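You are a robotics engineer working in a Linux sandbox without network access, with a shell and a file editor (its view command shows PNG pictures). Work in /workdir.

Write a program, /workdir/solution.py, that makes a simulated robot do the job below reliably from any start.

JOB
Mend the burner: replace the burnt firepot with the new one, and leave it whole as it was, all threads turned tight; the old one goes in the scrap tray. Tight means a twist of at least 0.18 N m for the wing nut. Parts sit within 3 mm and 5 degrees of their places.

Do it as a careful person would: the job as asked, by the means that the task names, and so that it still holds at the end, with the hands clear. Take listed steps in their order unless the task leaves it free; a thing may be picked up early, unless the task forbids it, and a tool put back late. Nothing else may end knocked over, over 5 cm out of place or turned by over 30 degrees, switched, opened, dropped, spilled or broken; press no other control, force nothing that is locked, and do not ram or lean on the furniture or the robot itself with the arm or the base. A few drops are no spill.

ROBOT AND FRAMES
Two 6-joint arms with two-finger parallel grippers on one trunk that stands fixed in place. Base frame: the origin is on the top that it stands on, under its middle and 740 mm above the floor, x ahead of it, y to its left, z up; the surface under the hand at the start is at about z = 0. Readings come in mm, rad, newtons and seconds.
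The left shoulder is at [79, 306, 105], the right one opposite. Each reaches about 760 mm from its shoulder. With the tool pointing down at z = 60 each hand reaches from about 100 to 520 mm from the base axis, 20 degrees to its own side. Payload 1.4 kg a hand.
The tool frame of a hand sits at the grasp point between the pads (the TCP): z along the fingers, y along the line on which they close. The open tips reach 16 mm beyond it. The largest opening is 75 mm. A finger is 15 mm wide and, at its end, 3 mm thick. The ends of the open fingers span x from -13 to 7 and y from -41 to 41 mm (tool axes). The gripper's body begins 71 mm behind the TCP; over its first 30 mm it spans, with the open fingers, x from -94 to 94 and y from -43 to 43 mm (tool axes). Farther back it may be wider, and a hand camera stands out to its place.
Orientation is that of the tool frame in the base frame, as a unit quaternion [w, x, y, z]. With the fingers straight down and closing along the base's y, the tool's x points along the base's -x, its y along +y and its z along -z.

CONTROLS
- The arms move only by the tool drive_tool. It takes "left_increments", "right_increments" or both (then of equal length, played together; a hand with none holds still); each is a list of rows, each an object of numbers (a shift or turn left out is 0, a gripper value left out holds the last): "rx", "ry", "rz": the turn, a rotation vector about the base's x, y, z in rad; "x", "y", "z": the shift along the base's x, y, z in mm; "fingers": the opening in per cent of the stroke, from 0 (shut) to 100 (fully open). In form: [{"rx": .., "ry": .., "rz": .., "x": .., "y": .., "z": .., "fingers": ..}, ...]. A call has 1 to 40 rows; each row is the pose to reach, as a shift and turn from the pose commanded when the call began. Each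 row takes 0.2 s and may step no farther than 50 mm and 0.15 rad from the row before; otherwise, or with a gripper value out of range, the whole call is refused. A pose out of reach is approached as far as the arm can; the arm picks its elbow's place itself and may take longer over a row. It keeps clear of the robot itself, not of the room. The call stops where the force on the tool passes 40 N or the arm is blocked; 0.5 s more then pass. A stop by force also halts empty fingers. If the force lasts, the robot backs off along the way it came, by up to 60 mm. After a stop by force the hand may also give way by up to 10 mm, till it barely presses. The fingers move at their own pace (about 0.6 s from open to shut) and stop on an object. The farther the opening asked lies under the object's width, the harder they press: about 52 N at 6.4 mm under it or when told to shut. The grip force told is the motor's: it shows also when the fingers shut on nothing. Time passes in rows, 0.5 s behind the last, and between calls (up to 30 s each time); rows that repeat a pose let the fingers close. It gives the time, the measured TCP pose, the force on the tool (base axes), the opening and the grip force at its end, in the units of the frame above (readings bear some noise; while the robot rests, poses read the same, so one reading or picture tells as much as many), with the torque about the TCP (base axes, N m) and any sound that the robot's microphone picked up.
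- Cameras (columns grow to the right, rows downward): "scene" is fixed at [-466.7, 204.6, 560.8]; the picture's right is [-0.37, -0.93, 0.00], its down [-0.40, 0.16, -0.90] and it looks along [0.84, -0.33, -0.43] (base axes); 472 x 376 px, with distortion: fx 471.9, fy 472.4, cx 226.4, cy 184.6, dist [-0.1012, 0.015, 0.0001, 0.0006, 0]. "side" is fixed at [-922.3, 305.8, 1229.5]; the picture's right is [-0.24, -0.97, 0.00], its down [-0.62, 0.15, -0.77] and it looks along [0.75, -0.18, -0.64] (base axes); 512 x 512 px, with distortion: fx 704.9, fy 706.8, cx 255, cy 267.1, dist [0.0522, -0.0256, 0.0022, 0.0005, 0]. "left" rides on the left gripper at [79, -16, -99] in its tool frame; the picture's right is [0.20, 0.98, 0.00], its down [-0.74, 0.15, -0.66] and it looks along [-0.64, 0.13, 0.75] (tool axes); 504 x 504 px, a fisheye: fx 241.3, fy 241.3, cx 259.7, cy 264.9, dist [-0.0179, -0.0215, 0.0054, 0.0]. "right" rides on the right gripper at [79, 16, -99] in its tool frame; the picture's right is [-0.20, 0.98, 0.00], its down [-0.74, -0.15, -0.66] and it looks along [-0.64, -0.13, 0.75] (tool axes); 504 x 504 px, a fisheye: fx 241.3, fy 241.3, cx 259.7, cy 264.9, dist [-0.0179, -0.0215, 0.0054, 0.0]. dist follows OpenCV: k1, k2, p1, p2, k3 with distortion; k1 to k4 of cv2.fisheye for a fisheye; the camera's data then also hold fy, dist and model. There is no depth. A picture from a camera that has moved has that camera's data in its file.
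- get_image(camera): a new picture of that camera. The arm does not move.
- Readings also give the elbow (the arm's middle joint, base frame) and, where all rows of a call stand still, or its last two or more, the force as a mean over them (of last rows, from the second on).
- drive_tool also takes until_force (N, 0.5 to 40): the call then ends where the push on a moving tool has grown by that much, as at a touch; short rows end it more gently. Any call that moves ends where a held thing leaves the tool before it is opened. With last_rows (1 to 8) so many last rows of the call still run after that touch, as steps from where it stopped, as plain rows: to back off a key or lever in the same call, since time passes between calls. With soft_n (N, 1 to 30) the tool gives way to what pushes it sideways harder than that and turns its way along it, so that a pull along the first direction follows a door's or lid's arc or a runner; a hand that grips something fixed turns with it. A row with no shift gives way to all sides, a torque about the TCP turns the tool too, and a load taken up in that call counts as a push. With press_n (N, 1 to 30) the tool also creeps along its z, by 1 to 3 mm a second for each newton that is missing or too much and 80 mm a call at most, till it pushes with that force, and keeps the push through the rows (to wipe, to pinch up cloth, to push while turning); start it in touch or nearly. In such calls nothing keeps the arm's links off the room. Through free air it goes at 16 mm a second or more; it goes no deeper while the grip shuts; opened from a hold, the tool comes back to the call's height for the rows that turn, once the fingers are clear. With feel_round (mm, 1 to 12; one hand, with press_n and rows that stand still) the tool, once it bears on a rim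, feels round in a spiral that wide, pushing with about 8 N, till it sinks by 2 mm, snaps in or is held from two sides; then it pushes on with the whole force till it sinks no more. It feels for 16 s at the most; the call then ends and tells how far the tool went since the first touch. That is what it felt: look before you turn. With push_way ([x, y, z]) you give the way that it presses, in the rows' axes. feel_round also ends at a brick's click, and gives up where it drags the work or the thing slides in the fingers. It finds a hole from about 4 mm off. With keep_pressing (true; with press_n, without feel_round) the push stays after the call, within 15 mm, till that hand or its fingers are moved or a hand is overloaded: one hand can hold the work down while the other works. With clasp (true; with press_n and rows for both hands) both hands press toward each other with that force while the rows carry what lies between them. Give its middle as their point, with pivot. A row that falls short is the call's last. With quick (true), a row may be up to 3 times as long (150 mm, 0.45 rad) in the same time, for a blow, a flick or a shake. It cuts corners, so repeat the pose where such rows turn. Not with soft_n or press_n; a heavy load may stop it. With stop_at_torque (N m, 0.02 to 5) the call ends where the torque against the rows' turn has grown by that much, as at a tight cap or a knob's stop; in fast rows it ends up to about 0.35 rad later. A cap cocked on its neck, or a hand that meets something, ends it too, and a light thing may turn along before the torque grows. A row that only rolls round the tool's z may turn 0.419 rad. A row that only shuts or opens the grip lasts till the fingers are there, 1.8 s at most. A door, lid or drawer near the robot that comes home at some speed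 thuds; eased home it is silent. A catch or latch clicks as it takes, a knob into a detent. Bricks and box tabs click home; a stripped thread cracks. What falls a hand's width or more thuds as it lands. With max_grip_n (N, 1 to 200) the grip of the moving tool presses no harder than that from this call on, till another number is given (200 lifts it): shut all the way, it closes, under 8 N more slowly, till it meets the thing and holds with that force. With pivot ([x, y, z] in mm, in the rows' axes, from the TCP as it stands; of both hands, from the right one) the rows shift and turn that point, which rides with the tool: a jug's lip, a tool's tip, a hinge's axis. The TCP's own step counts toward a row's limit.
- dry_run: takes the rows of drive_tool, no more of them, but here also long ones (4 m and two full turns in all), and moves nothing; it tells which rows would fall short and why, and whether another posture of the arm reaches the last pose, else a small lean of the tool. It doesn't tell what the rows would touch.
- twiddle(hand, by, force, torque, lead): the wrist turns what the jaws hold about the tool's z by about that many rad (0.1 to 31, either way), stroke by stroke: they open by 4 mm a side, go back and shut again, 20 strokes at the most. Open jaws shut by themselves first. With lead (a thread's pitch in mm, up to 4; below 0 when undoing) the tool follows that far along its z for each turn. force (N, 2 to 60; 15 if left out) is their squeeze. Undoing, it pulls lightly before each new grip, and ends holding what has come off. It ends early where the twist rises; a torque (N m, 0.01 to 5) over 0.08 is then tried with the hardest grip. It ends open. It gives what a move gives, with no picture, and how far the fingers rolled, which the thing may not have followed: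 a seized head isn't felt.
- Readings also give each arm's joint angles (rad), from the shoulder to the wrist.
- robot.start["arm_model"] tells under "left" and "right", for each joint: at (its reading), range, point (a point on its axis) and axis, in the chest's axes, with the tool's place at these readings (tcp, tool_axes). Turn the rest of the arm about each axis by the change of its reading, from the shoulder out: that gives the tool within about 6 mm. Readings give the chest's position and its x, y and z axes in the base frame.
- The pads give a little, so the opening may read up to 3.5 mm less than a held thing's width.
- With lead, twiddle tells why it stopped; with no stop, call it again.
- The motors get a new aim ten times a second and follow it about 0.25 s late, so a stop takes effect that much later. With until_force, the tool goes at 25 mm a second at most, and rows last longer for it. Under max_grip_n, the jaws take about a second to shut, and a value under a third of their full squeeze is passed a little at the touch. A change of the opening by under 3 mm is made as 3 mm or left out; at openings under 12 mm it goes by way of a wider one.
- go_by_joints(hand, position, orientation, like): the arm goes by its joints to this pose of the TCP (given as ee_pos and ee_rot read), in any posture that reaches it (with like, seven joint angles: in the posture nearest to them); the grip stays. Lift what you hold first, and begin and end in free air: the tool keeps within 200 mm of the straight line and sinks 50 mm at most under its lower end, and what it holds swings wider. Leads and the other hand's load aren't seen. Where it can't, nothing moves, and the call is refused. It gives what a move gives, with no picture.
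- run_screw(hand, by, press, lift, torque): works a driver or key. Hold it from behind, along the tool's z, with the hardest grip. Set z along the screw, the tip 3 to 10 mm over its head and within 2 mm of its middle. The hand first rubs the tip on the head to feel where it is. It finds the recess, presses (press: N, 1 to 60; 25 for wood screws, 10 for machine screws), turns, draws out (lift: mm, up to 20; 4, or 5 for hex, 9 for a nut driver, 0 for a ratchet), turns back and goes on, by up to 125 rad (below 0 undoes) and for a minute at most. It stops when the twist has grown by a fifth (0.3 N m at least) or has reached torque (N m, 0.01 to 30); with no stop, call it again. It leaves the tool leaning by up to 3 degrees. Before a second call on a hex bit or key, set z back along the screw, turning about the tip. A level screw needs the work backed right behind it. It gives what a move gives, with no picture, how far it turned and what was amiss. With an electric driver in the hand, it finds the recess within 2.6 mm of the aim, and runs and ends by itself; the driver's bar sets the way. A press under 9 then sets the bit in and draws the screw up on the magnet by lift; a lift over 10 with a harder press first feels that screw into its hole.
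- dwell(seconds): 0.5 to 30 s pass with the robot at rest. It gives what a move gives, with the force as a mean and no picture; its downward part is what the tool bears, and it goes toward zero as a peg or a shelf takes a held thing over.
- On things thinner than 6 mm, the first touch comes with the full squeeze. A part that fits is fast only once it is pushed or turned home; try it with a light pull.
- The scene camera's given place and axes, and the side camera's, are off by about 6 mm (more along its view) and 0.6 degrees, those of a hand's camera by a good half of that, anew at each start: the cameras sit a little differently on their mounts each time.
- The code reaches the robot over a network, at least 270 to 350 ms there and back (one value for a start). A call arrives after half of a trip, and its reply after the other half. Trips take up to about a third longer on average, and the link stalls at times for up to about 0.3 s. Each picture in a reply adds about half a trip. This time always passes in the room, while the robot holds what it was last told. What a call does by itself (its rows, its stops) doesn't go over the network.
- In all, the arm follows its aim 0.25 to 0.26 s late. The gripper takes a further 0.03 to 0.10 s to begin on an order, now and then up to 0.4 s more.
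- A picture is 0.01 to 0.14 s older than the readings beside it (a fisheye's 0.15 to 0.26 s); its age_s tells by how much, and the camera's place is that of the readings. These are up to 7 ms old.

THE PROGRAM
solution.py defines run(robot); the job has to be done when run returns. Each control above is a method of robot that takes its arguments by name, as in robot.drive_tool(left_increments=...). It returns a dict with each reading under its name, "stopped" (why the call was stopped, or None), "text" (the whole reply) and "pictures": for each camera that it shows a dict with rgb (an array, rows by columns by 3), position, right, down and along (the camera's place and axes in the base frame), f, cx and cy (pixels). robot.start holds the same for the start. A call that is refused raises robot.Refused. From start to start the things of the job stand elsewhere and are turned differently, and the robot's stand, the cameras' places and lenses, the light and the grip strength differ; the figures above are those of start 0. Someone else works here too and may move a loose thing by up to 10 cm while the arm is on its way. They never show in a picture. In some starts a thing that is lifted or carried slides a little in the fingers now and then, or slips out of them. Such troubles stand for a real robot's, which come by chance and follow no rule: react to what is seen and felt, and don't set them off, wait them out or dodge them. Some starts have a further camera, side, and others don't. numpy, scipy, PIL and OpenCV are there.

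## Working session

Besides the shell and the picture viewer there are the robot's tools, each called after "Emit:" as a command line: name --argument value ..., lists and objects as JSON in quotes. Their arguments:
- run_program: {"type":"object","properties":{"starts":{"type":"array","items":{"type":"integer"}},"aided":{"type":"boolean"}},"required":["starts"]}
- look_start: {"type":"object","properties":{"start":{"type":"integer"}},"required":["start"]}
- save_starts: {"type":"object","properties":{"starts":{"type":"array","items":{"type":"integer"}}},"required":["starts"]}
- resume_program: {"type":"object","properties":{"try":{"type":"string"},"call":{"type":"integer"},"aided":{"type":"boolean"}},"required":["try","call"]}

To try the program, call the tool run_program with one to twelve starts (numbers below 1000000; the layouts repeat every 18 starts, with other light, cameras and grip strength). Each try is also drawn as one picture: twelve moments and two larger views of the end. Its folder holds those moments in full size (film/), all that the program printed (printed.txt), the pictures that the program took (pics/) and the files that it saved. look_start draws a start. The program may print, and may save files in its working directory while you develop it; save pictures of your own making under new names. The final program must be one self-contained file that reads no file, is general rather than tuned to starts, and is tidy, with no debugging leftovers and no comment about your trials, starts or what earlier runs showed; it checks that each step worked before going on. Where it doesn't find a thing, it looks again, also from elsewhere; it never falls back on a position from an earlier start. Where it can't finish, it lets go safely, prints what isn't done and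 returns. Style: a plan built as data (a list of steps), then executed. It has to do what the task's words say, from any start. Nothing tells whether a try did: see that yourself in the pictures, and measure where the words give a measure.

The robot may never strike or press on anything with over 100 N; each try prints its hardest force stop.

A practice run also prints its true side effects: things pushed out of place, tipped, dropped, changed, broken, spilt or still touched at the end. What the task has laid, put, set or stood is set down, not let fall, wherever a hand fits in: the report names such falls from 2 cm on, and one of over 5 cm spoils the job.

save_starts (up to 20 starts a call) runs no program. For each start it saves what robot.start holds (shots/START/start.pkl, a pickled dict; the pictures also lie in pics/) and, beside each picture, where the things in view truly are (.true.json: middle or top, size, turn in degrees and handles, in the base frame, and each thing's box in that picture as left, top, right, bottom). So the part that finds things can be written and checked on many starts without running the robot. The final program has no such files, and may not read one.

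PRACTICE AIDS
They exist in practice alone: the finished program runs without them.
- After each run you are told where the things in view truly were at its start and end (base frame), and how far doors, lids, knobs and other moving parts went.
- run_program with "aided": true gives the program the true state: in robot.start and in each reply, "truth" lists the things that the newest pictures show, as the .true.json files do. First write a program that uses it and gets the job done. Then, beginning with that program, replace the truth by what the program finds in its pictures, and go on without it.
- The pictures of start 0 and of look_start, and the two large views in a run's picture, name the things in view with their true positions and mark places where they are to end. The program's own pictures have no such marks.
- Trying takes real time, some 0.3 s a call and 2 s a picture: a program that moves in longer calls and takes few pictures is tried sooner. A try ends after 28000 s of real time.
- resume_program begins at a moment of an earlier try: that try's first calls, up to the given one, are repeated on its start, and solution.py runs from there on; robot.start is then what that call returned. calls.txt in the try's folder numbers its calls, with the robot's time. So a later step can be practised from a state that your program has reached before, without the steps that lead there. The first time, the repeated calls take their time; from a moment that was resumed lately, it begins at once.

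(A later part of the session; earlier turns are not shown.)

Emit:
resume_program --try "005_start9" --call 142 --aided true

```text
start 9: the program crashed; ended at 354 s after 49 calls; force stops 0; side effects: burner nut is still touched; picture: runs/006_start9/film.png
truly, at the start (base frame, mm): burner base middle [268.0, -122.0, 48.0], turned -96.0 degrees; new firepot middle [499.0, -327.0, 30.0], turned 51.0 degrees; baffle bar middle [253.0, -120.0, 92.0], turned -96.0 degrees; wing nut middle [260.0, -52.0, 98.0], turned -96.0 degrees; wing nut middle [246.0, -188.0, 98.0], turned -96.0 degrees; burnt firepot middle [253.0, -120.0, 52.0], turned -96.0 degrees; scrap tray top [300.0, -335.0, 4.0], turned -76.0 degrees; scrap tray middle [300.0, -335.0, 11.0], turned -76.0 degrees; white tile shard middle [680.0, 250.0, 9.0], turned 179.0 degrees; leaflet middle [709.0, -159.0, 133.0], turned -96.0 degrees
truly, at the end (base frame, mm): burner base middle [268.0, -122.0, 48.0], turned -96.0 degrees; new firepot middle [499.0, -327.0, 30.0], turned 51.0 degrees; baffle bar middle [253.0, -120.0, 92.0], turned -96.0 degrees; wing nut middle [260.0, -52.0, 98.0], turned -96.0 degrees; wing nut middle [246.0, -188.0, 103.0], turned 68.0 degrees; burnt firepot middle [253.0, -120.0, 52.0], turned -96.0 degrees; scrap tray top [300.0, -335.0, 4.0], turned -76.0 degrees; scrap tray middle [300.0, -335.0, 11.0], turned -76.0 degrees; white tile shard middle [680.0, 250.0, 9.0], turned 179.0 degrees
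-180.0 [0.9 2.9 1.7] 0.01 13.4 [([246.0, -187.0, 105.0], 68.0, 1)]
down 173 321.0 None [ 67.6   -0.45 110.21] -179.8 [2.2 0.8 4.7] 0.04 13.4 [([246.0, -188.0, 104.0], 68.0, 0)]
down 174 322.0 None [ 68.29   0.07 110.09] 180.0 [3.  2.2 5.7] 0.0 13.4 [([246.0, -188.0, 104.0], 68.0, 0)]
turn 175 327.3 None [ 68.34   0.34 109.72] 1.6 [2.8 0.3 4.7] 0.05 13.4 [([246.0, -188.0, 104.0], -112.0, 0)]
pull 176 328.5 None [ 68.68   0.33 109.88] 1.3 [ -2.7  -1.  -10.2] 0.05 13.3 [([246.0, -188.0, 104.0], -112.0, 0)]
down 177 329.6 None [ 67.84   0.5  109.97] 1.5 [3.7 0.8 1.9] 0.06 13.3 [([246.0, -188.0, 104.0], -112.0, 0)]
 179 see 0.75 255 [-0.22 -1.95  0.03 -0.28 -0.1   0.02] tool [ 67.89   0.82 110.84] [([246.0, -188.0, 104.0], -112.0, 0)]
shut 182 337.6 None [ 67.75   0.27 110.22] 179.8 [1.8 0.3 1.5] -0.01 13.4 [([246.0, -188.0, 104.0], -112.0, 0)]
turn 183 342.9 None [ 68.07  -0.69 110.03] 1.3 [ 1.8 -0.1  4.5] 0.12 13.4 [([246.0, -188.0, 103.0], 69.0, 0)]
pull 184 344.1 None [ 69.15  -0.89 110.14] 1.1 [ -3.7  -1.9 -10.5] 0.03 13.3 [([246.0, -188.0, 103.0], 69.0, 0)]
down 185 345.1 None [ 68.35  -0.17 110.02] 1.0 [4.4 0.9 2. ] 0.09 13.3 [([246.0, -188.0, 103.0], 68.0, 0)]
 187 see 0.75 256 [-0.59  0.16  0.45 -0.1   0.08 -0.23] tool [ 67.54  -0.68 110.47] [([246.0, -188.0, 103.0], 69.0, 0)]
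shut 190 353.2 None [ 67.27   0.25 109.77] -179.8 [ 1.4 -1.3 -0.2] -0.01 13.4 [([246.0, -188.0, 103.0], 68.0, 0)]
Traceback (most recent call last):
  File "solution.py", line 642, in run
    try: go(robot)
         ~~^^^^^^^
  File "solution.py", line 701, in go
    H.drive(H.ahead(sweep(z-4,z-4.5,180,0,22)),free=False); z-=.5; state('turn')
    ~~~~~~~^^^^^^^^^^^^^^^^^^^^^^^^^^^^^^^^^^^^^^^^^^^^^^^
  File "solution.py", line 523, in drive
    self.take(self.robot.drive_tool(**{self.side + "_increments": rows}, **options))
              ~~~~~~~~~~~~~~~~~~~~~^^^^^^^^^^^^^^^^^^^^^^^^^^^^^^^^^^^^^^^^^^^^^^^^
  File "solution.py", line 632, in call
    r=getattr(self.robot,name)(**k); self.log.append((name,k,r)); return r
Refused: row 1 steps farther than a row can; nothing moved
```

```bash
cd /workdir; ls runs; cat runs/006*/printed.txt | grep -v "^left_\|^chest" | head -60
```

```text
002_start3
003_start12
003_start16
003_start9
004_start10
004_start12
004_start16
004_start2
004_start7
004_start9
005_start9
006_start9
13.4 [0.8 0.  1.6] [-0.05  0.05  0.05]
turn 143 275.1 None [ 68.91   0.06 109.88] 179.4 [3.8 2.7 0.9] -0.05 13.3 [([246.0, -188.0, 103.0], -114.0, 0)]
back 144 278.9 None [ 67.3   -1.91 108.6 ] 1.4 [3.8 1.4 2. ] 0.03 55.3 [([246.0, -188.0, 103.0], -113.0, 0)]
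shut 147 282.6 None [ 67.71   0.73 108.15] 0.8 [-1.2 -1.9  1.3] -0.01 13.3 [([246.0, -188.0, 103.0], -112.0, 0)]
turn 148 285.7 None [ 69.19  -0.84 108.64] -179.9 [ 3.3 -2.9  0.6] -0.06 13.3 [([246.0, -188.0, 104.0], 67.0, 0)]
back 149 289.1 None [ 66.71  -1.62 111.1 ] 1.4 [ 2.4 -0.5  2.6] 0.03 55.1 [([246.0, -188.0, 104.0], 67.0, 0)]
shut 152 292.9 None [ 67.97   0.73 109.51] 0.7 [-1.8 -0.9 -0.6] -0.06 13.4 [([246.0, -188.0, 104.0], 68.0, 0)]
turn 153 295.9 None [ 69.1   -0.36 110.47] 179.7 [ 3.5 -0.3  0.2] -0.05 13.3 [([246.0, -188.0, 104.0], -113.0, 0)]
pull 154 297.1 None [ 69.8   -0.7  110.85] -179.9 [ -0.9  -4.4 -10.8] -0.08 13.3 [([246.0, -188.0, 104.0], -113.0, 0)]
back 156 301.6 None [ 67.28  -2.08 111.25] 1.7 [ 1.9 -0.2  0.6] 0.03 54.6 [([246.0, -188.0, 104.0], -113.0, 0)]
 157 see 0.82 355 [-0.01 -0.9  -0.17 -0.27 -0.06  0.18] tool [ 67.36  -1.82 111.32] [([246.0, -188.0, 104.0], -113.0, 0)]
shut 160 306.1 None [ 67.24   0.4  109.94] 1.2 [-1.1 -1.2 -0.1] -0.03 13.4 [([246.0, -188.0, 104.0], -112.0, 0)]
turn 161 309.1 None [ 68.2   -0.16 111.73] 179.9 [ 1.5 -0.2  1.1] -0.02 13.3 [([246.0, -187.0, 105.0], 67.0, 1)]
pull 162 310.3 None [ 67.06  -0.41 117.46] -179.7 [ 0.4 -1.2 -1.9] -0.02 13.3 [([246.0, -186.0, 111.0], 67.0, 1)]
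t: 310.3
right_ee_pos: [246.7, -179.4, 119.6]
right_ee_rot: [0.022, -0.677, 0.735, -0.018]
right_force: [0.4, -1.2, -1.9]
right_ft_torque: [0.01, -0.02, -0.02]
right_finger_gap: 13.3
right_grasp_force: 54.1
right_joint angles: [0.735, -0.119, 0.0, 1.958, 1.258, 1.606, -0.754]
right_elbow: [52.1, -308.1, 367.1]
right joints allow a turn about the tool's z of: [3.142, -1.222]
off 163 see 0.78 158 [ 0.72 -1.06  0.66 -0.29 -0.05 -0.06] tool [ 66.57   0.22 117.  ] [([246.0, -185.0, 111.0], 67.0, 1)]
up 165 see 0.78 163 [ 0.77  0.04 -0.66 -0.16 -0.2  -0.05] tool [ 67.21  -0.2  130.2 ] [([245.0, -186.0, 124.0], 67.0, 1)]
up 165 312.4 None [ 67.21  -0.2  130.2 ] -179.7 [ 2.2  1.4 -1.4] -0.01 13.3 [([245.0, -186.0, 124.0], 67.0, 1)]
over 170 see 0.79 152 [ 0.16  1.26  0.5  -0.07  0.07 -0.26] tool [ 67.88  -0.89 113.81] [([245.0, -187.0, 107.0], 68.0, 1)]
over 170 317.1 None [ 67.88  -0.89 113.81] -179.7 [ 0.4  1.8 -0.8] -0.02 13.3 [([245.0, -187.0, 107.0], 68.0, 1)]
down 171 318.9 None [ 68.4   -1.09 113.33] 179.8 [0.6 0.9 0.3] 0.02 13.3 [([245.0, -187.0, 107.0], 67.0, 1)]
down 172 319.9 None [ 68.2    0.19 111.47] -180.0 [0.9 2.9 1.7] 0.01 13.4 [([246.0, -187.0, 105.0], 68.0, 1)]
down 173 321.0 None [ 67.6   -0.45 110.21] -179.8 [2.2 0.8 4.7] 0.04 13.4 [([246.0, -188.0, 104.0], 68.0, 0)]
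down 174 322.0 None [ 68.29   0.07 110.09] 180.0 [3.  2.2 5.7] 0.0 13.4 [([246.0, -188.0, 104.0], 68.0, 0)]
turn 175 327.3 None [ 68.34   0.34 109.72] 1.6 [2.8 0.3 4.7] 0.05 13.4 [([246.0, -188.0, 104.0], -112.0, 0)]
pull 176 328.5 None [ 68.68   0.33 109.88] 1.3 [ -2.7  -1.  -10.2] 0.05 13.3 [([246.0, -188.0, 104.0], -112.0, 0)]
down 177 329.6 None [ 67.84   0.5  109.97] 1.5 [3.7 0.8 1.9] 0.06 13.3 [([246.0, -188.0, 104.0], -112.0, 0)]
 179 see 0.75 255 [-0.22 -1.95  0.03 -0.28 -0.1   0.02] tool [ 67.89   0.82 110.84] [([246.0, -188.0, 104.0], -112.0, 0)]
shut 182 337.6 None [ 67.75   0.27 110.22] 179.8 [1.8 0.3 1.5] -0.01 13.4 [([246.0, -188.0, 104.0], -112.0, 0)]
turn 183 342.9 None [ 68.07  -0.69 110.03] 1.3 [ 1.8 -0.1  4.5] 0.12 13.4 [([246.0, -188.0, 103.0], 69.0, 0)]
pull 184 344.1 None [ 69.15  -0.89 110.14] 1.1 [ -3.7  -1.9 -10.5] 0.03 13.3 [([246.0, -188.0, 103.0], 69.0, 0)]
down 185 345.1 None [ 68.35  -0.17 110.02] 1.0 [4.4 0.9 2. ] 0.09 13.3 [([246.0, -188.0, 103.0], 68.0, 0)]
 187 see 0.75 256 [-0.59  0.16  0.45 -0.1   0.08 -0.23] tool [ 67.54  -0.68 110.47] [([246.0, -188.0, 103.0], 69.0, 0)]
shut 190 353.2 None [ 67.27   0.25 109.77] -179.8 [ 1.4 -1.3 -0.2] -0.01 13.4 [([246.0, -188.0, 103.0], 68.0, 0)]
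Traceback (most recent call last):
  File "solution.py", line 642, in run
    try: go(robot)
         ~~^^^^^^^
  File "solution.py", line 701, in go
    H.drive(H.ahead(sweep(z-4,z-4.5,180,0,22)),free=False); z-=.5; state('turn')
    ~~~~~~~^^^^^^^^^^^^^^^^^^^^^^^^^^^^^^^^^^^^^^^^^^^^^^^
  File "solution.py", line 523, in drive
    self.take(self.robot.drive_tool(**{self.side + "_increments": rows}, **options))
              ~~~~~~~~~~~~~~~~~~~~~^^^^^^^^^^^^^^^^^^^^^^^^^^^^^^^^^^^^^^^^^^^^^^^^
  File "solution.py", line 632, in call
    r=getattr(self.robot,name)(**k); self.log.append((name,k,r)); return r
```

```bash
cd /workdir && ls -la . src runs && cat src/a_geom.py
```

```text
.:
total 17828
drwxr-xr-x  7 agent agent     4096 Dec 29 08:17 .
drwxr-xr-x 22 root  root      4096 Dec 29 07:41 ..
-rw-r--r--  1 agent agent     3774 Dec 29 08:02 dev.py
-rw-r--r--  1 agent agent 18133281 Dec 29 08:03 err.pkl
-rw-r--r--  1 agent agent       78 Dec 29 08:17 offline.py
drwxr-xr-x  2 agent agent     4096 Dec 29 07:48 pics
drwxr-xr-x 14 agent agent     4096 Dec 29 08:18 runs
drwxr-xr-x 19 agent agent     4096 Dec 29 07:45 shots
-rw-r--r--  1 agent agent      807 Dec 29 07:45 show_truth.py
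-rw-r--r--  1 agent agent    33563 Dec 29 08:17 solution.py
drwxr-xr-x  2 agent agent     4096 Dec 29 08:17 src
drwxr-xr-x  3 agent agent     4096 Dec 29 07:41 start0
-rw-r--r--  1 agent agent     1291 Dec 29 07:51 t1.py
-rw-r--r--  1 agent agent     1188 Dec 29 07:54 t1b.py
-rw-r--r--  1 agent agent     1141 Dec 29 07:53 t2.py
-rw-r--r--  1 agent agent     3607 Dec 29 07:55 t3.py
-rw-r--r--  1 agent agent      981 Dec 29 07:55 t4.py
-rw-r--r--  1 agent agent     1325 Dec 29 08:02 t5.py
-rw-r--r--  1 agent agent     1850 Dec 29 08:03 t6.py
-rw-r--r--  1 agent agent      715 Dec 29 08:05 t7.py
-rw-r--r--  1 agent agent      278 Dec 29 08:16 t8.py
-rw-r--r--  1 agent agent     1088 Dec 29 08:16 t9.py

runs:
total 56
drwxr-xr-x 14 agent agent 4096 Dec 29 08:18 .
drwxr-xr-x  7 agent agent 4096 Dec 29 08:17 ..
drwxr-xr-x  4 agent agent 4096 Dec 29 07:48 002_start3
drwxr-xr-x  4 agent agent 4096 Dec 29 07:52 003_start12
drwxr-xr-x  4 agent agent 4096 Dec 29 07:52 003_start16
drwxr-xr-x  4 agent agent 4096 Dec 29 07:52 003_start9
drwxr-xr-x  4 agent agent 4096 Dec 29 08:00 004_start10
drwxr-xr-x  4 agent agent 4096 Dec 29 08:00 004_start12
drwxr-xr-x  4 agent agent 4096 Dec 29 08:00 004_start16
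drwxr-xr-x  4 agent agent 4096 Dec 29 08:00 004_start2
drwxr-xr-x  4 agent agent 4096 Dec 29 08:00 004_start7
drwxr-xr-x  4 agent agent 4096 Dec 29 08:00 004_start9
drwxr-xr-x  4 agent agent 4096 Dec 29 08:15 005_start9
drwxr-xr-x  4 agent agent 4096 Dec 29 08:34 006_start9

src:
total 72
drwxr-xr-x 2 agent agent 4096 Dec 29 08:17 .
drwxr-xr-x 7 agent agent 4096 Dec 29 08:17 ..
-rw-r--r-- 1 agent agent 9015 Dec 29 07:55 a_geom.py
-rw-r--r-- 1 agent agent 6407 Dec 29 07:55 b_fit.py
-rw-r--r-- 1 agent agent 2653 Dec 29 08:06 c_arm.py
-rw-r--r-- 1 agent agent 2528 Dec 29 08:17 d_models.py
-rw-r--r-- 1 agent agent 7964 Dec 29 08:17 e_hand.py
-rw-r--r-- 1 agent agent 1360 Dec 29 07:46 exp1.py
-rw-r--r-- 1 agent agent  655 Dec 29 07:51 exp2.py
-rw-r--r-- 1 agent agent 1562 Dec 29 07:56 exp3.py
-rw-r--r-- 1 agent agent 2231 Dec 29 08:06 exp4.py
-rw-r--r-- 1 agent agent 3945 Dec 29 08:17 exp5.py
-rw-r--r-- 1 agent agent  877 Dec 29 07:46 kin0.py
-rw-r--r-- 1 agent agent 1051 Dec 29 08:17 rec.py
import numpy as np
import cv2
from scipy.optimize import least_squares
from scipy.spatial import ConvexHull
from scipy.spatial.transform import Rotation

# ---------------------------------------------------------------- frames

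UP = np.array([0.0, 0.0, 1.0])
DOWN = np.diag([-1.0, 1.0, -1.0])


def turn(vector):
    return Rotation.from_rotvec(np.array(vector, float)).as_matrix()


def turn_of(matrix):
    return Rotation.from_matrix(matrix[:3, :3]).as_rotvec()


def spin(angle):
    c, s = np.cos(angle), np.sin(angle)
    return np.array([[c, -s, 0], [s, c, 0], [0, 0, 1.0]])


def frame(place=(0, 0, 0), axes=None):
    out = np.eye(4)
    out[:3, 3] = place
    if axes is not None:
        out[:3, :3] = axes
    return out


def flat(x, y, yaw, z=0.0):
    return frame((x, y, z), spin(yaw))


def inv(pose):
    return frame(-pose[:3, :3].T @ pose[:3, 3], pose[:3, :3].T)


def carry(pose, points):
    return np.asarray(points, float) @ pose[:3, :3].T + pose[:3, 3]


def yaw_of(pose):
    return np.arctan2(pose[1, 0], pose[0, 0])


def wrap(angle, period=2 * np.pi):
    return (angle + period / 2) % period - period / 2


def norm(vector):
    return float(np.linalg.norm(vector))


def unit(vectors):
    vectors = np.asarray(vectors, float)
    return vectors / np.maximum(np.linalg.norm(vectors, axis=-1, keepdims=True), 1e-9)


def nudged(pose, step):
    """The pose shifted by step[:3] and turned by step[3:], both in its own axes."""
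    return pose @ frame(step[:3], turn(step[3:]))


def apart(pose, other):
    """The step that leads from pose to other, in the axes of pose."""
    between = inv(pose) @ other
    return np.r_[between[:3, 3], turn_of(between)]


# ---------------------------------------------------------------- pictures

class Picture:
    """One picture with its lens; pose is the camera's frame as the robot tells it."""

    def __init__(self, data):
        self.rgb = np.ascontiguousarray(data["rgb"], np.uint8)
        axes = np.array([data["right"], data["down"], data["along"]], float).T
        self.pose = frame(data["position"], Rotation.from_matrix(axes).as_matrix())
        self.focal = np.array([data["f"], data.get("fy", data["f"])], float)
        self.middle = np.array([data["cx"], data["cy"]], float)
        self.dist = np.r_[np.array(data.get("dist", []), float), np.zeros(5)][:5]
        self.fisheye = data.get("model") == "fisheye"
        self.height, self.width = self.rgb.shape[:2]
        self.light = cv2.GaussianBlur((self.rgb.astype(np.float32) / 255) ** 1.4, (0, 0), 0.6)
        self.tone = 255 * np.sqrt(self.light + 0.002)

    def pixels(self, points):
        """Pixels of points given in the camera's frame."""
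        x, y, z = np.moveaxis(np.asarray(points, float), -1, 0)
        k = self.dist
        if self.fisheye:
            r = np.maximum(np.hypot(x, y), 1e-9)
            a = np.minimum(np.arctan2(r, z), 2.0)
            s = a * (1 + a ** 2 * (k[0] + a ** 2 * (k[1] + a ** 2 * (k[2] + a ** 2 * k[3])))) / r
            u, v = x * s, y * s
        else:
            z = np.maximum(z, 0.6 * np.hypot(x, y) + 1e-6)
            x, y = x / z, y / z
            q = x * x + y * y
            s = 1 + q * (k[0] + q * (k[1] + q * k[4]))
            u = x * s + 2 * k[2] * x * y + k[3] * (q + 2 * x * x)
            v = y * s + 2 * k[3] * x * y + k[2] * (q + 2 * y * y)
        return np.stack([u, v], -1) * self.focal + self.middle

    def rays(self, pixels):
        """Unit rays, in the camera's frame, through these pixels."""
        want = (np.asarray(pixels, float) - self.middle) / self.focal
        guess = want.copy()
        for _ in range(8):
            a = np.maximum(np.linalg.norm(guess, axis=-1, keepdims=True), 1e-9)
            if self.fisheye:
                ray = np.concatenate([guess / a * np.sin(a), np.cos(a)], -1)
            else:
                ray = unit(np.concatenate([guess, np.ones_like(a)], -1))
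            guess += want - (self.pixels(ray) - self.middle) / self.focal
        return ray

    def inside(self, pixels, margin=3):
        u, v = np.moveaxis(pixels, -1, 0)
        ok = (u > margin) & (v > margin) & (u < self.width - 1 - margin) & (v < self.height - 1 - margin)
        if self.fisheye:
            ok &= np.linalg.norm(pixels - self.middle, axis=-1) < 1.05 * self.focal[0] - margin
        return ok


def sample(image, pixels):
    """Interpolated values of an image at an array of pixels."""
    spots = np.ascontiguousarray(pixels, np.float32).reshape(-1, 2)
    count = len(spots)
    spots = np.concatenate([spots, np.zeros((-count % 512 + 512 * (count == 0), 2), np.float32)])
    values = cv2.remap(image, spots.reshape(-1, 512, 2), None, cv2.INTER_LINEAR, borderMode=cv2.BORDER_REPLICATE)
    return values.reshape(len(spots), -1)[:count].reshape(pixels.shape[:-1] + image.shape[2:])


# ---------------------------------------------------------------- shapes

class Shape:
    """Convex solids that hide things, and points along the edges that show in a picture."""

    def __init__(self, gap=3.0):
        self.gap = gap
        self.solids = []
        self.corners = []
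        self.edges = np.zeros((0, 13))

    def edge(self, a, b, faces=None, ends=0.0):
        """An edge from a to b; with the normals of its two faces it shows only as an outline."""
        a, b = np.array(a, float), np.array(b, float)
        length = norm(b - a)
        count = max(1, int(round(length / self.gap)))
        points = a + np.outer((np.arange(count) + 0.5) / count, b - a)
        rest = np.r_[(b - a) / length, np.zeros(6) if faces is None else np.ravel(faces), length / count]
        self.edges = np.vstack([self.edges, np.c_[points, np.tile(rest, (count, 1))]])

    def loop(self, points):
        for a, b in zip(points, np.roll(points, -1, 0)):
            self.edge(a, b)

    def solid(self, points, drawn=True, sharp=0.9):
        hull = ConvexHull(np.array(points, float))
        planes = hull.equations
        self.solids.append(planes[np.unique(np.round(planes, 4), axis=0, return_index=True)[1]])
        self.corners.append(hull.points[hull.vertices])
        for i, neighbours in enumerate(hull.neighbors if drawn else []):
            for k, j in enumerate(neighbours):
                bend = np.arccos(np.clip(planes[i, :3] @ planes[j, :3], -1, 1))
                if j > i and bend > 0.02:
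                    a, b = hull.points[np.delete(hull.simplices[i], k)]
                    self.edge(a, b, None if bend > sharp else planes[[i, j], :3])
        return self

    def add(self, other, pose=np.eye(4), drawn=True):
        axes = pose[:3, :3]
        for planes, corners in zip(other.solids, other.corners):
            normals = planes[:, :3] @ axes.T
            self.solids.append(np.c_[normals, planes[:, 3] - normals @ pose[:3, 3]])
            self.corners.append(carry(pose, corners))
        if drawn:
            e = other.edges
            moved = [carry(pose, e[:, :3])] + [e[:, i:i + 3] @ axes.T for i in (3, 6, 9)] + [e[:, 12:]]
            self.edges = np.vstack([self.edges, np.hstack(moved)])
        return self

    def depths(self, eye, rays, grow=0.0):
        """For each solid, how many of its own lengths each ray runs till it enters (inf if it misses)."""
        out = []
        for planes in self.solids:
            start = planes[:, :3] @ eye + planes[:, 3] - grow
            slope = rays @ planes[:, :3].T
            slope[np.abs(slope) < 1e-9] = 1e-9
            at = -start / slope
            enter = np.where(slope < 0, at, 0).max(-1).clip(0)
            leave = np.where(slope > 0, at, np.inf).min(-1)
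            out.append(np.where(enter < leave, enter, np.inf))
        return np.array(out).reshape((len(out),) + rays.shape[:-1])

    def hides(self, eye, points, grow=-0.15):
        return (self.depths(eye, points - eye, grow) < 1).any(0)

    def showing(self, eye):
        """The edge points that can be seen from the eye, given in the shape's frame."""
        e = self.edges
        view = e[:, :3] - eye
        e = e[(view * e[:, 6:9]).sum(1) * (view * e[:, 9:12]).sum(1) <= 0]
        return e[~self.hides(eye, e[:, :3])]


def ring(length, width, radius, z, steps=4):
    """A rectangle with round corners, about the z axis."""
    points = []
    for k, (sx, sy) in enumerate([(1, 1), (-1, 1), (-1, -1), (1, -1)]):
        for a in (k + np.linspace(0, 1, steps + 1 if radius else 1)) * np.pi / 2:
            points.append([sx * (length / 2 - radius) + radius * np.cos(a),
                           sy * (width / 2 - radius) + radius * np.sin(a), z])
    return np.array(points)


def disc(radius, z, steps=16):
    a = np.arange(steps) * 2 * np.pi / steps
    return np.c_[radius * np.cos(a), radius * np.sin(a), np.full(steps, z)]


def block(length, width, low, high, radius=0):
    return np.vstack([ring(length, width, radius, low), ring(length, width, radius, high)])


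def rod(radius, low, high, steps=16):
    return np.vstack([disc(radius, low, steps), disc(radius, high, steps)])
```

```bash
cd /workdir && cat src/b_fit.py src/c_arm.py src/d_models.py
```

```text
# ---------------------------------------------------------------- fitting shapes to pictures

def doubt(shift, tilt, about=(0, 0, 0)):
    """Covariance of a pose step: shifts in mm, and turns in degrees about a point."""
    shift = np.broadcast_to(shift, 3)
    tilt = np.radians(np.broadcast_to(tilt, 3))
    ways = [np.r_[a * s, 0, 0, 0] for a, s in zip(np.eye(3), shift)]
    ways += [np.r_[np.cross(about, a), a] * t for a, t in zip(np.eye(3), tilt)]
    return np.array(ways).T @ np.array(ways) + np.diag([1e-4] * 3 + [1e-9] * 3)


def outline(picture, shape, pose, screens=()):
    """Edge points of a shape that show at this pose in the camera's frame: points, pixels, normals, weights."""
    e = shape.showing(inv(pose)[:3, 3])
    points = carry(pose, e[:, :3])
    pixels = picture.pixels(points)
    along = picture.pixels(carry(pose, e[:, :3] + e[:, 3:6] * e[:, 12:])) - pixels
    keep = picture.inside(pixels)
    for screen, place, grow in screens:
        back = inv(place)
        keep[keep] = ~screen.hides(back[:3, 3], carry(back, points[keep]), grow)
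    length = np.linalg.norm(along, axis=1)
    return e[keep, :3], pixels[keep], (unit(along)[:, ::-1] * [1, -1])[keep], np.minimum(length, 6)[keep] / 4


def edge_profiles(picture, pixels, normals, offsets):
    """How sharply the colour changes along each normal, and the factor that turns this into contrast."""
    spots = pixels[:, None] + normals[:, None] * offsets[None, :, None]
    across, along = normals[:, None] * 0.6, normals[:, None, ::-1] * [0.9, -0.9]
    ahead, behind = (sum(sample(picture.light, spots + side * across + k * along) for k in (-1, 0, 1)) / 3
                     for side in (1, -1))
    return np.linalg.norm(ahead - behind, axis=-1), 106 / np.sqrt((ahead + behind).mean(-1) / 2 + 0.002)


def edge_maps(picture):
    """For eight directions, how likely an edge across that direction is at each pixel."""
    if not hasattr(picture, "maps"):
        gx, gy = (cv2.Sobel(picture.tone, cv2.CV_32F, i, 1 - i, scale=0.125) for i in (1, 0))
        whole = np.sqrt((gx ** 2 + gy ** 2).sum(-1)) + 1e-3
        picture.maps = []
        for a in np.arange(8) * np.pi / 8:
            part = np.linalg.norm(gx * np.cos(a) + gy * np.sin(a), axis=-1)
            likely = (part / whole) ** 6 * part ** 2 / (part ** 2 + 60)
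            picture.maps.append(cv2.GaussianBlur(likely.astype(np.float32), (0, 0), 1.2))
    return picture.maps


def best_shifts(picture, pixels, normals, weights, reach, count):
    """The shifts of an outline, in pixels, at which it lies best on the picture's edges."""
    maps = [np.pad(m, reach) for m in edge_maps(picture)]
    total = np.zeros((2 * reach + 1,) * 2, np.float32)
    ways = np.round(np.arctan2(normals[:, 1], normals[:, 0]) * 8 / np.pi).astype(int) % 8
    for (u, v), way, weight in zip(np.round(pixels).astype(int), ways, weights):
        total += weight * maps[way][v:v + 2 * reach + 1, u:u + 2 * reach + 1]
    rows, columns = np.nonzero(total == cv2.dilate(total, np.ones((5, 5))))
    order = np.argsort(-total[rows, columns])[:count]
    return np.c_[columns[order], rows[order]] - reach


def slopes(picture, pose, points):
    """Change of the points' pixels with a step of the pose."""
    base = picture.pixels(carry(pose, points))
    sizes = [0.05] * 3 + [0.0005] * 3
    return np.stack([(picture.pixels(carry(nudged(pose, s * w), points)) - base) / s
                     for s, w in zip(sizes, np.eye(6))], -1)


def nearest_edges(picture, pixels, normals, spread):
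    """Offset of the likeliest edge along each normal, and the trust in it."""
    offsets = np.arange(-2.5 * spread - 1, 2.5 * spread + 1.01, 0.5)
    p, gain = edge_profiles(picture, pixels, normals, offsets)
    left, mid, right = p[:, :-2], p[:, 1:-1], p[:, 2:]
    at = offsets[1:-1] + 0.25 * (left - right) / np.minimum(left - 2 * mid + right, -1e-9)
    peak = (mid >= left) & (mid > right)
    power = (mid * gain[:, 1:-1]) ** 2
    likely = np.where(peak, power / (power + 50) * np.exp(-0.5 * (np.where(peak, at, 0) / spread) ** 2), 0)
    total = likely.sum(1)
    return (likely * np.where(peak, at, 0)).sum(1) / (total + 1e-9), likely.max(1)


class Fit:
    """A shape's pose in the camera's frame, with the share and number of its edge points that match."""

    def __init__(self, pose, share=0.0, count=0.0, cost=0.0, cover=None):
        self.pose, self.share, self.count, self.cost, self.cover = pose, share, count, cost, cover
        self.merit = count - 0.25 * count / max(share, 0.01) - 0.5 * cost


def settle(picture, shape, pose, guess, cover, screens=(), spreads=(3, 2, 2, 1.4, 1.4, 1, 1, 0.7, 0.7)):
    """Draw a shape's edges on to the nearest ones in the picture; guess and cover are the prior."""
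    stiff = np.linalg.inv(cover)
    for spread in spreads:
        points, pixels, normals, weights = outline(picture, shape, pose, screens)
        if len(points) < 8:
            return Fit(pose)
        offsets, trust = nearest_edges(picture, pixels, normals, spread)
        rows = np.einsum("ni,nij->nj", normals, slopes(picture, pose, points))
        heft = weights * trust / (trust + 0.15) / max(spread, 0.7) ** 2
        known = rows.T @ (rows * heft[:, None]) + stiff
        pose = nudged(pose, np.linalg.solve(known, rows.T @ (heft * offsets) - stiff @ apart(guess, pose)))
    points, pixels, normals, weights = outline(picture, shape, pose, screens)
    if len(points) < 8:
        return Fit(pose)
    count = weights @ nearest_edges(picture, pixels, normals, 0.8)[1]
    off = apart(guess, pose)
    return Fit(pose, count / weights.sum(), count, off @ stiff @ off, np.linalg.inv(known))


def locate(picture, shape, guess, cover, screens=(), reach=12, tries=3):
    """Fit a shape whose picture may lie up to reach pixels from where the guess puts it."""
    points, pixels, normals, weights = outline(picture, shape, guess, screens)
    if len(points) < 8:
        return Fit(guess)
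    rows = slopes(picture, guess, points).reshape(-1, 6)
    known = rows.T @ rows / len(points) * 4 + np.linalg.inv(cover)
    fits = []
    for shift in best_shifts(picture, pixels, normals, weights, reach, tries):
        step = np.linalg.solve(known, rows.T @ np.tile(shift, len(points)) / len(points) * 4)
        fits.append(settle(picture, shape, nudged(guess, step), guess, cover, screens))
    return max(fits, key=lambda fit: fit.merit)
# ---------------------------------------------------------------- the arms' geometry

JOINT_AXES = np.eye(3)[[2, 1, 1, 1, 0, 2]]
JOINT_STEPS = np.array([[0, 0, 0], [20, 0, 0], [0, 0, 264], [245, 0, 60], [0, 0, -74], [0, 0, 0.0]])
TCP_STEP = np.array([-44, 0, -166.3])
JOINT_ZEROS = np.array([0, 0, 1, 1, 1, 0]) * np.pi / 2


class Linkage:
    """One arm's kinematics; its six angles turn about the base's z, y, y, y, x and z when all are zero."""

    def __init__(self, start, side):
        model = start["arm_model"][side]
        self.foot = frame(start["chest position"], np.array(start["chest axes"], float).T) @ frame(
            np.r_[model["point"][0][:2], 0])
        mirror = np.sign(model["axis"][0][2])
        self.signs = np.array([mirror, 1, 1, 1, -mirror, -mirror])
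        self.low, self.high = np.sort([self.angles(ends) for ends in np.array(model["range"]).T], 0)

    def angles(self, readings):
        return (np.delete(np.array(readings, float), 2) - JOINT_ZEROS) * self.signs

    def links(self, angles):
        """The frame of each joint, then the tool's."""
        out = [self.foot]
        for step, axis, angle in zip(JOINT_STEPS, JOINT_AXES, angles):
            out.append(out[-1] @ frame(step, turn(axis * angle)))
        return out[1:] + [out[-1] @ frame(TCP_STEP, DOWN)]

    def tool(self, angles):
        return self.links(angles)[-1]

    def solve(self, pose):
        """The angles for a tool pose, elbow up, and how far (rad) they keep inside their ranges."""
        local = inv(self.foot) @ pose
        axes = local[:3, :3] @ DOWN
        wrist = local[:3, 3] - axes @ TCP_STEP
        swing = np.arctan2(wrist[1], wrist[0])
        rest = spin(-swing) @ axes
        pitch = np.arctan2(rest[0, 2], rest[2, 2])
        out = np.hypot(wrist[0], wrist[1]) - JOINT_STEPS[1, 0] - JOINT_STEPS[4, 2] * np.sin(pitch)
        up = wrist[2] - JOINT_STEPS[4, 2] * np.cos(pitch)
        upper, lower, span = norm(JOINT_STEPS[2]), norm(JOINT_STEPS[3]), np.hypot(out, up)
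        bend = np.arccos(np.clip((span ** 2 - upper ** 2 - lower ** 2) / (2 * upper * lower), -1, 1))
        shoulder = np.arctan2(out, up) - np.arctan2(lower * np.sin(bend), upper + lower * np.cos(bend))
        elbow = bend - np.arctan2(JOINT_STEPS[3, 0], JOINT_STEPS[3, 2])
        angles = np.array([swing, shoulder, elbow, pitch - shoulder - elbow,
                           -np.arcsin(np.clip(rest[1, 2], -1, 1)), np.arctan2(rest[1, 0], rest[1, 1])])
        return angles, min(self.room(angles), (upper + lower - 12 - span) / 100)

    def room(self, angles):
        return min((angles - self.low).min(), (self.high - angles).min())
# ---------------------------------------------------------------- the things of the job (mm)

BASE_TOP, POT_SEAT, BAR_SEAT, NUT_SEAT, STUD_TOP, STUD_X = 50.0, 22.0, 82.0, 87.0, 95.0, 68.0
POT_HEIGHT, TIP = 60.0, 16.0


def base_shape():
    shape = Shape().solid(block(180, 104, 0, BASE_TOP))
    shape.solid(carry(frame((0, 52, 25), turn([-np.pi / 2, 0, 0])), rod(17, 0, 30)), drawn=False)
    for x in (-STUD_X, STUD_X):
        shape.solid(rod(7, BASE_TOP, BAR_SEAT, 8) + [x, 0, 0], drawn=False)
    return shape


def pot_shape(whole=True):
    shape = Shape().solid(block(90, 54, 28, POT_HEIGHT, 8))
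    shape.loop(ring(84, 48, 6, POT_HEIGHT))
    return shape.solid(block(82, 46, 0, 28, 6)) if whole else shape


def bar_shape():
    shape = Shape().solid(block(164, 28, 0, 5), drawn=False)
    shape.solid(np.vstack([ring(50, 28, 0, 5), ring(32, 28, 0, 20)]), drawn=False)
    shape.loop(ring(164, 28, 0, 5))
    shape.loop(ring(32, 28, 0, 20.3))
    return shape


def finger_shape(gap):
    """Both fingers at this opening and the gripper's body, in the tool's frame."""
    shape = Shape(2.0)
    for side in (-1, 1):
        def at(*points):
            return (np.array(points, float) + [0, gap / 2, 0]) * [1, side, 1]
        tip = [[7, 0.1, 15], [7.5, 2.8, 15], [-3.6, 0.1, 15], [-3.6, 2.8, 15]]
        knee = [[7.7, 0, -13], [7.8, 7.6, -13], [-16.3, 0.1, 0.5], [-28, 1, -13], [-24, 7, -13]]
        root = [[8, 0, -43], [7.9, 19.9, -42.6], [-43.5, 2, -29.5], [-66, 2, -56], [-60, 25, -56], [8, 27, -60],
                [8, 0, -60]]
        shape.solid(at(*tip, *knee), drawn=False)
        shape.solid(at(*knee, *root), drawn=False)
        shape.solid(at([8, 0, -58], [8, 28, -58], [-66, 0, -56], [-66, 28, -56], [-20, 0, -90], [-20, 26, -90],
                       [-66, 0, -90]), drawn=False)
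        for a, b in ((tip[0], tip[1]), (tip[1], knee[1]), (knee[1], root[1])):
            shape.edge(*at(a, b))
        for a, b in ((tip[0], tip[2]), (tip[2], knee[2]), (knee[2], root[2])):
            shape.edge(*at(a, b), faces=[[-0.7, 0, 0.7], [0, -side, 0]])
    shape.solid(block(84, 100, -200, -66) - [44, 0, 0], drawn=False)
    return shape


def nut_shape():
    shape = Shape(1.5).solid(np.vstack([disc(7.0, 0), disc(7.4, 10.8)]))
    shape.loop(disc(3.75, 10.8, 12))
    wing = [(5.5, 1), (12.2, 5.4), (18.7, 14.7), (17.3, 21.2), (14.7, 22.4), (9.7, 21.4), (5.5, 8.7)]
    for side in (-1, 1):
        shape.solid([[side * r, y, z] for r, z in wing for y in (-2.0, 2.0)], sharp=1.3)
    return shape
```

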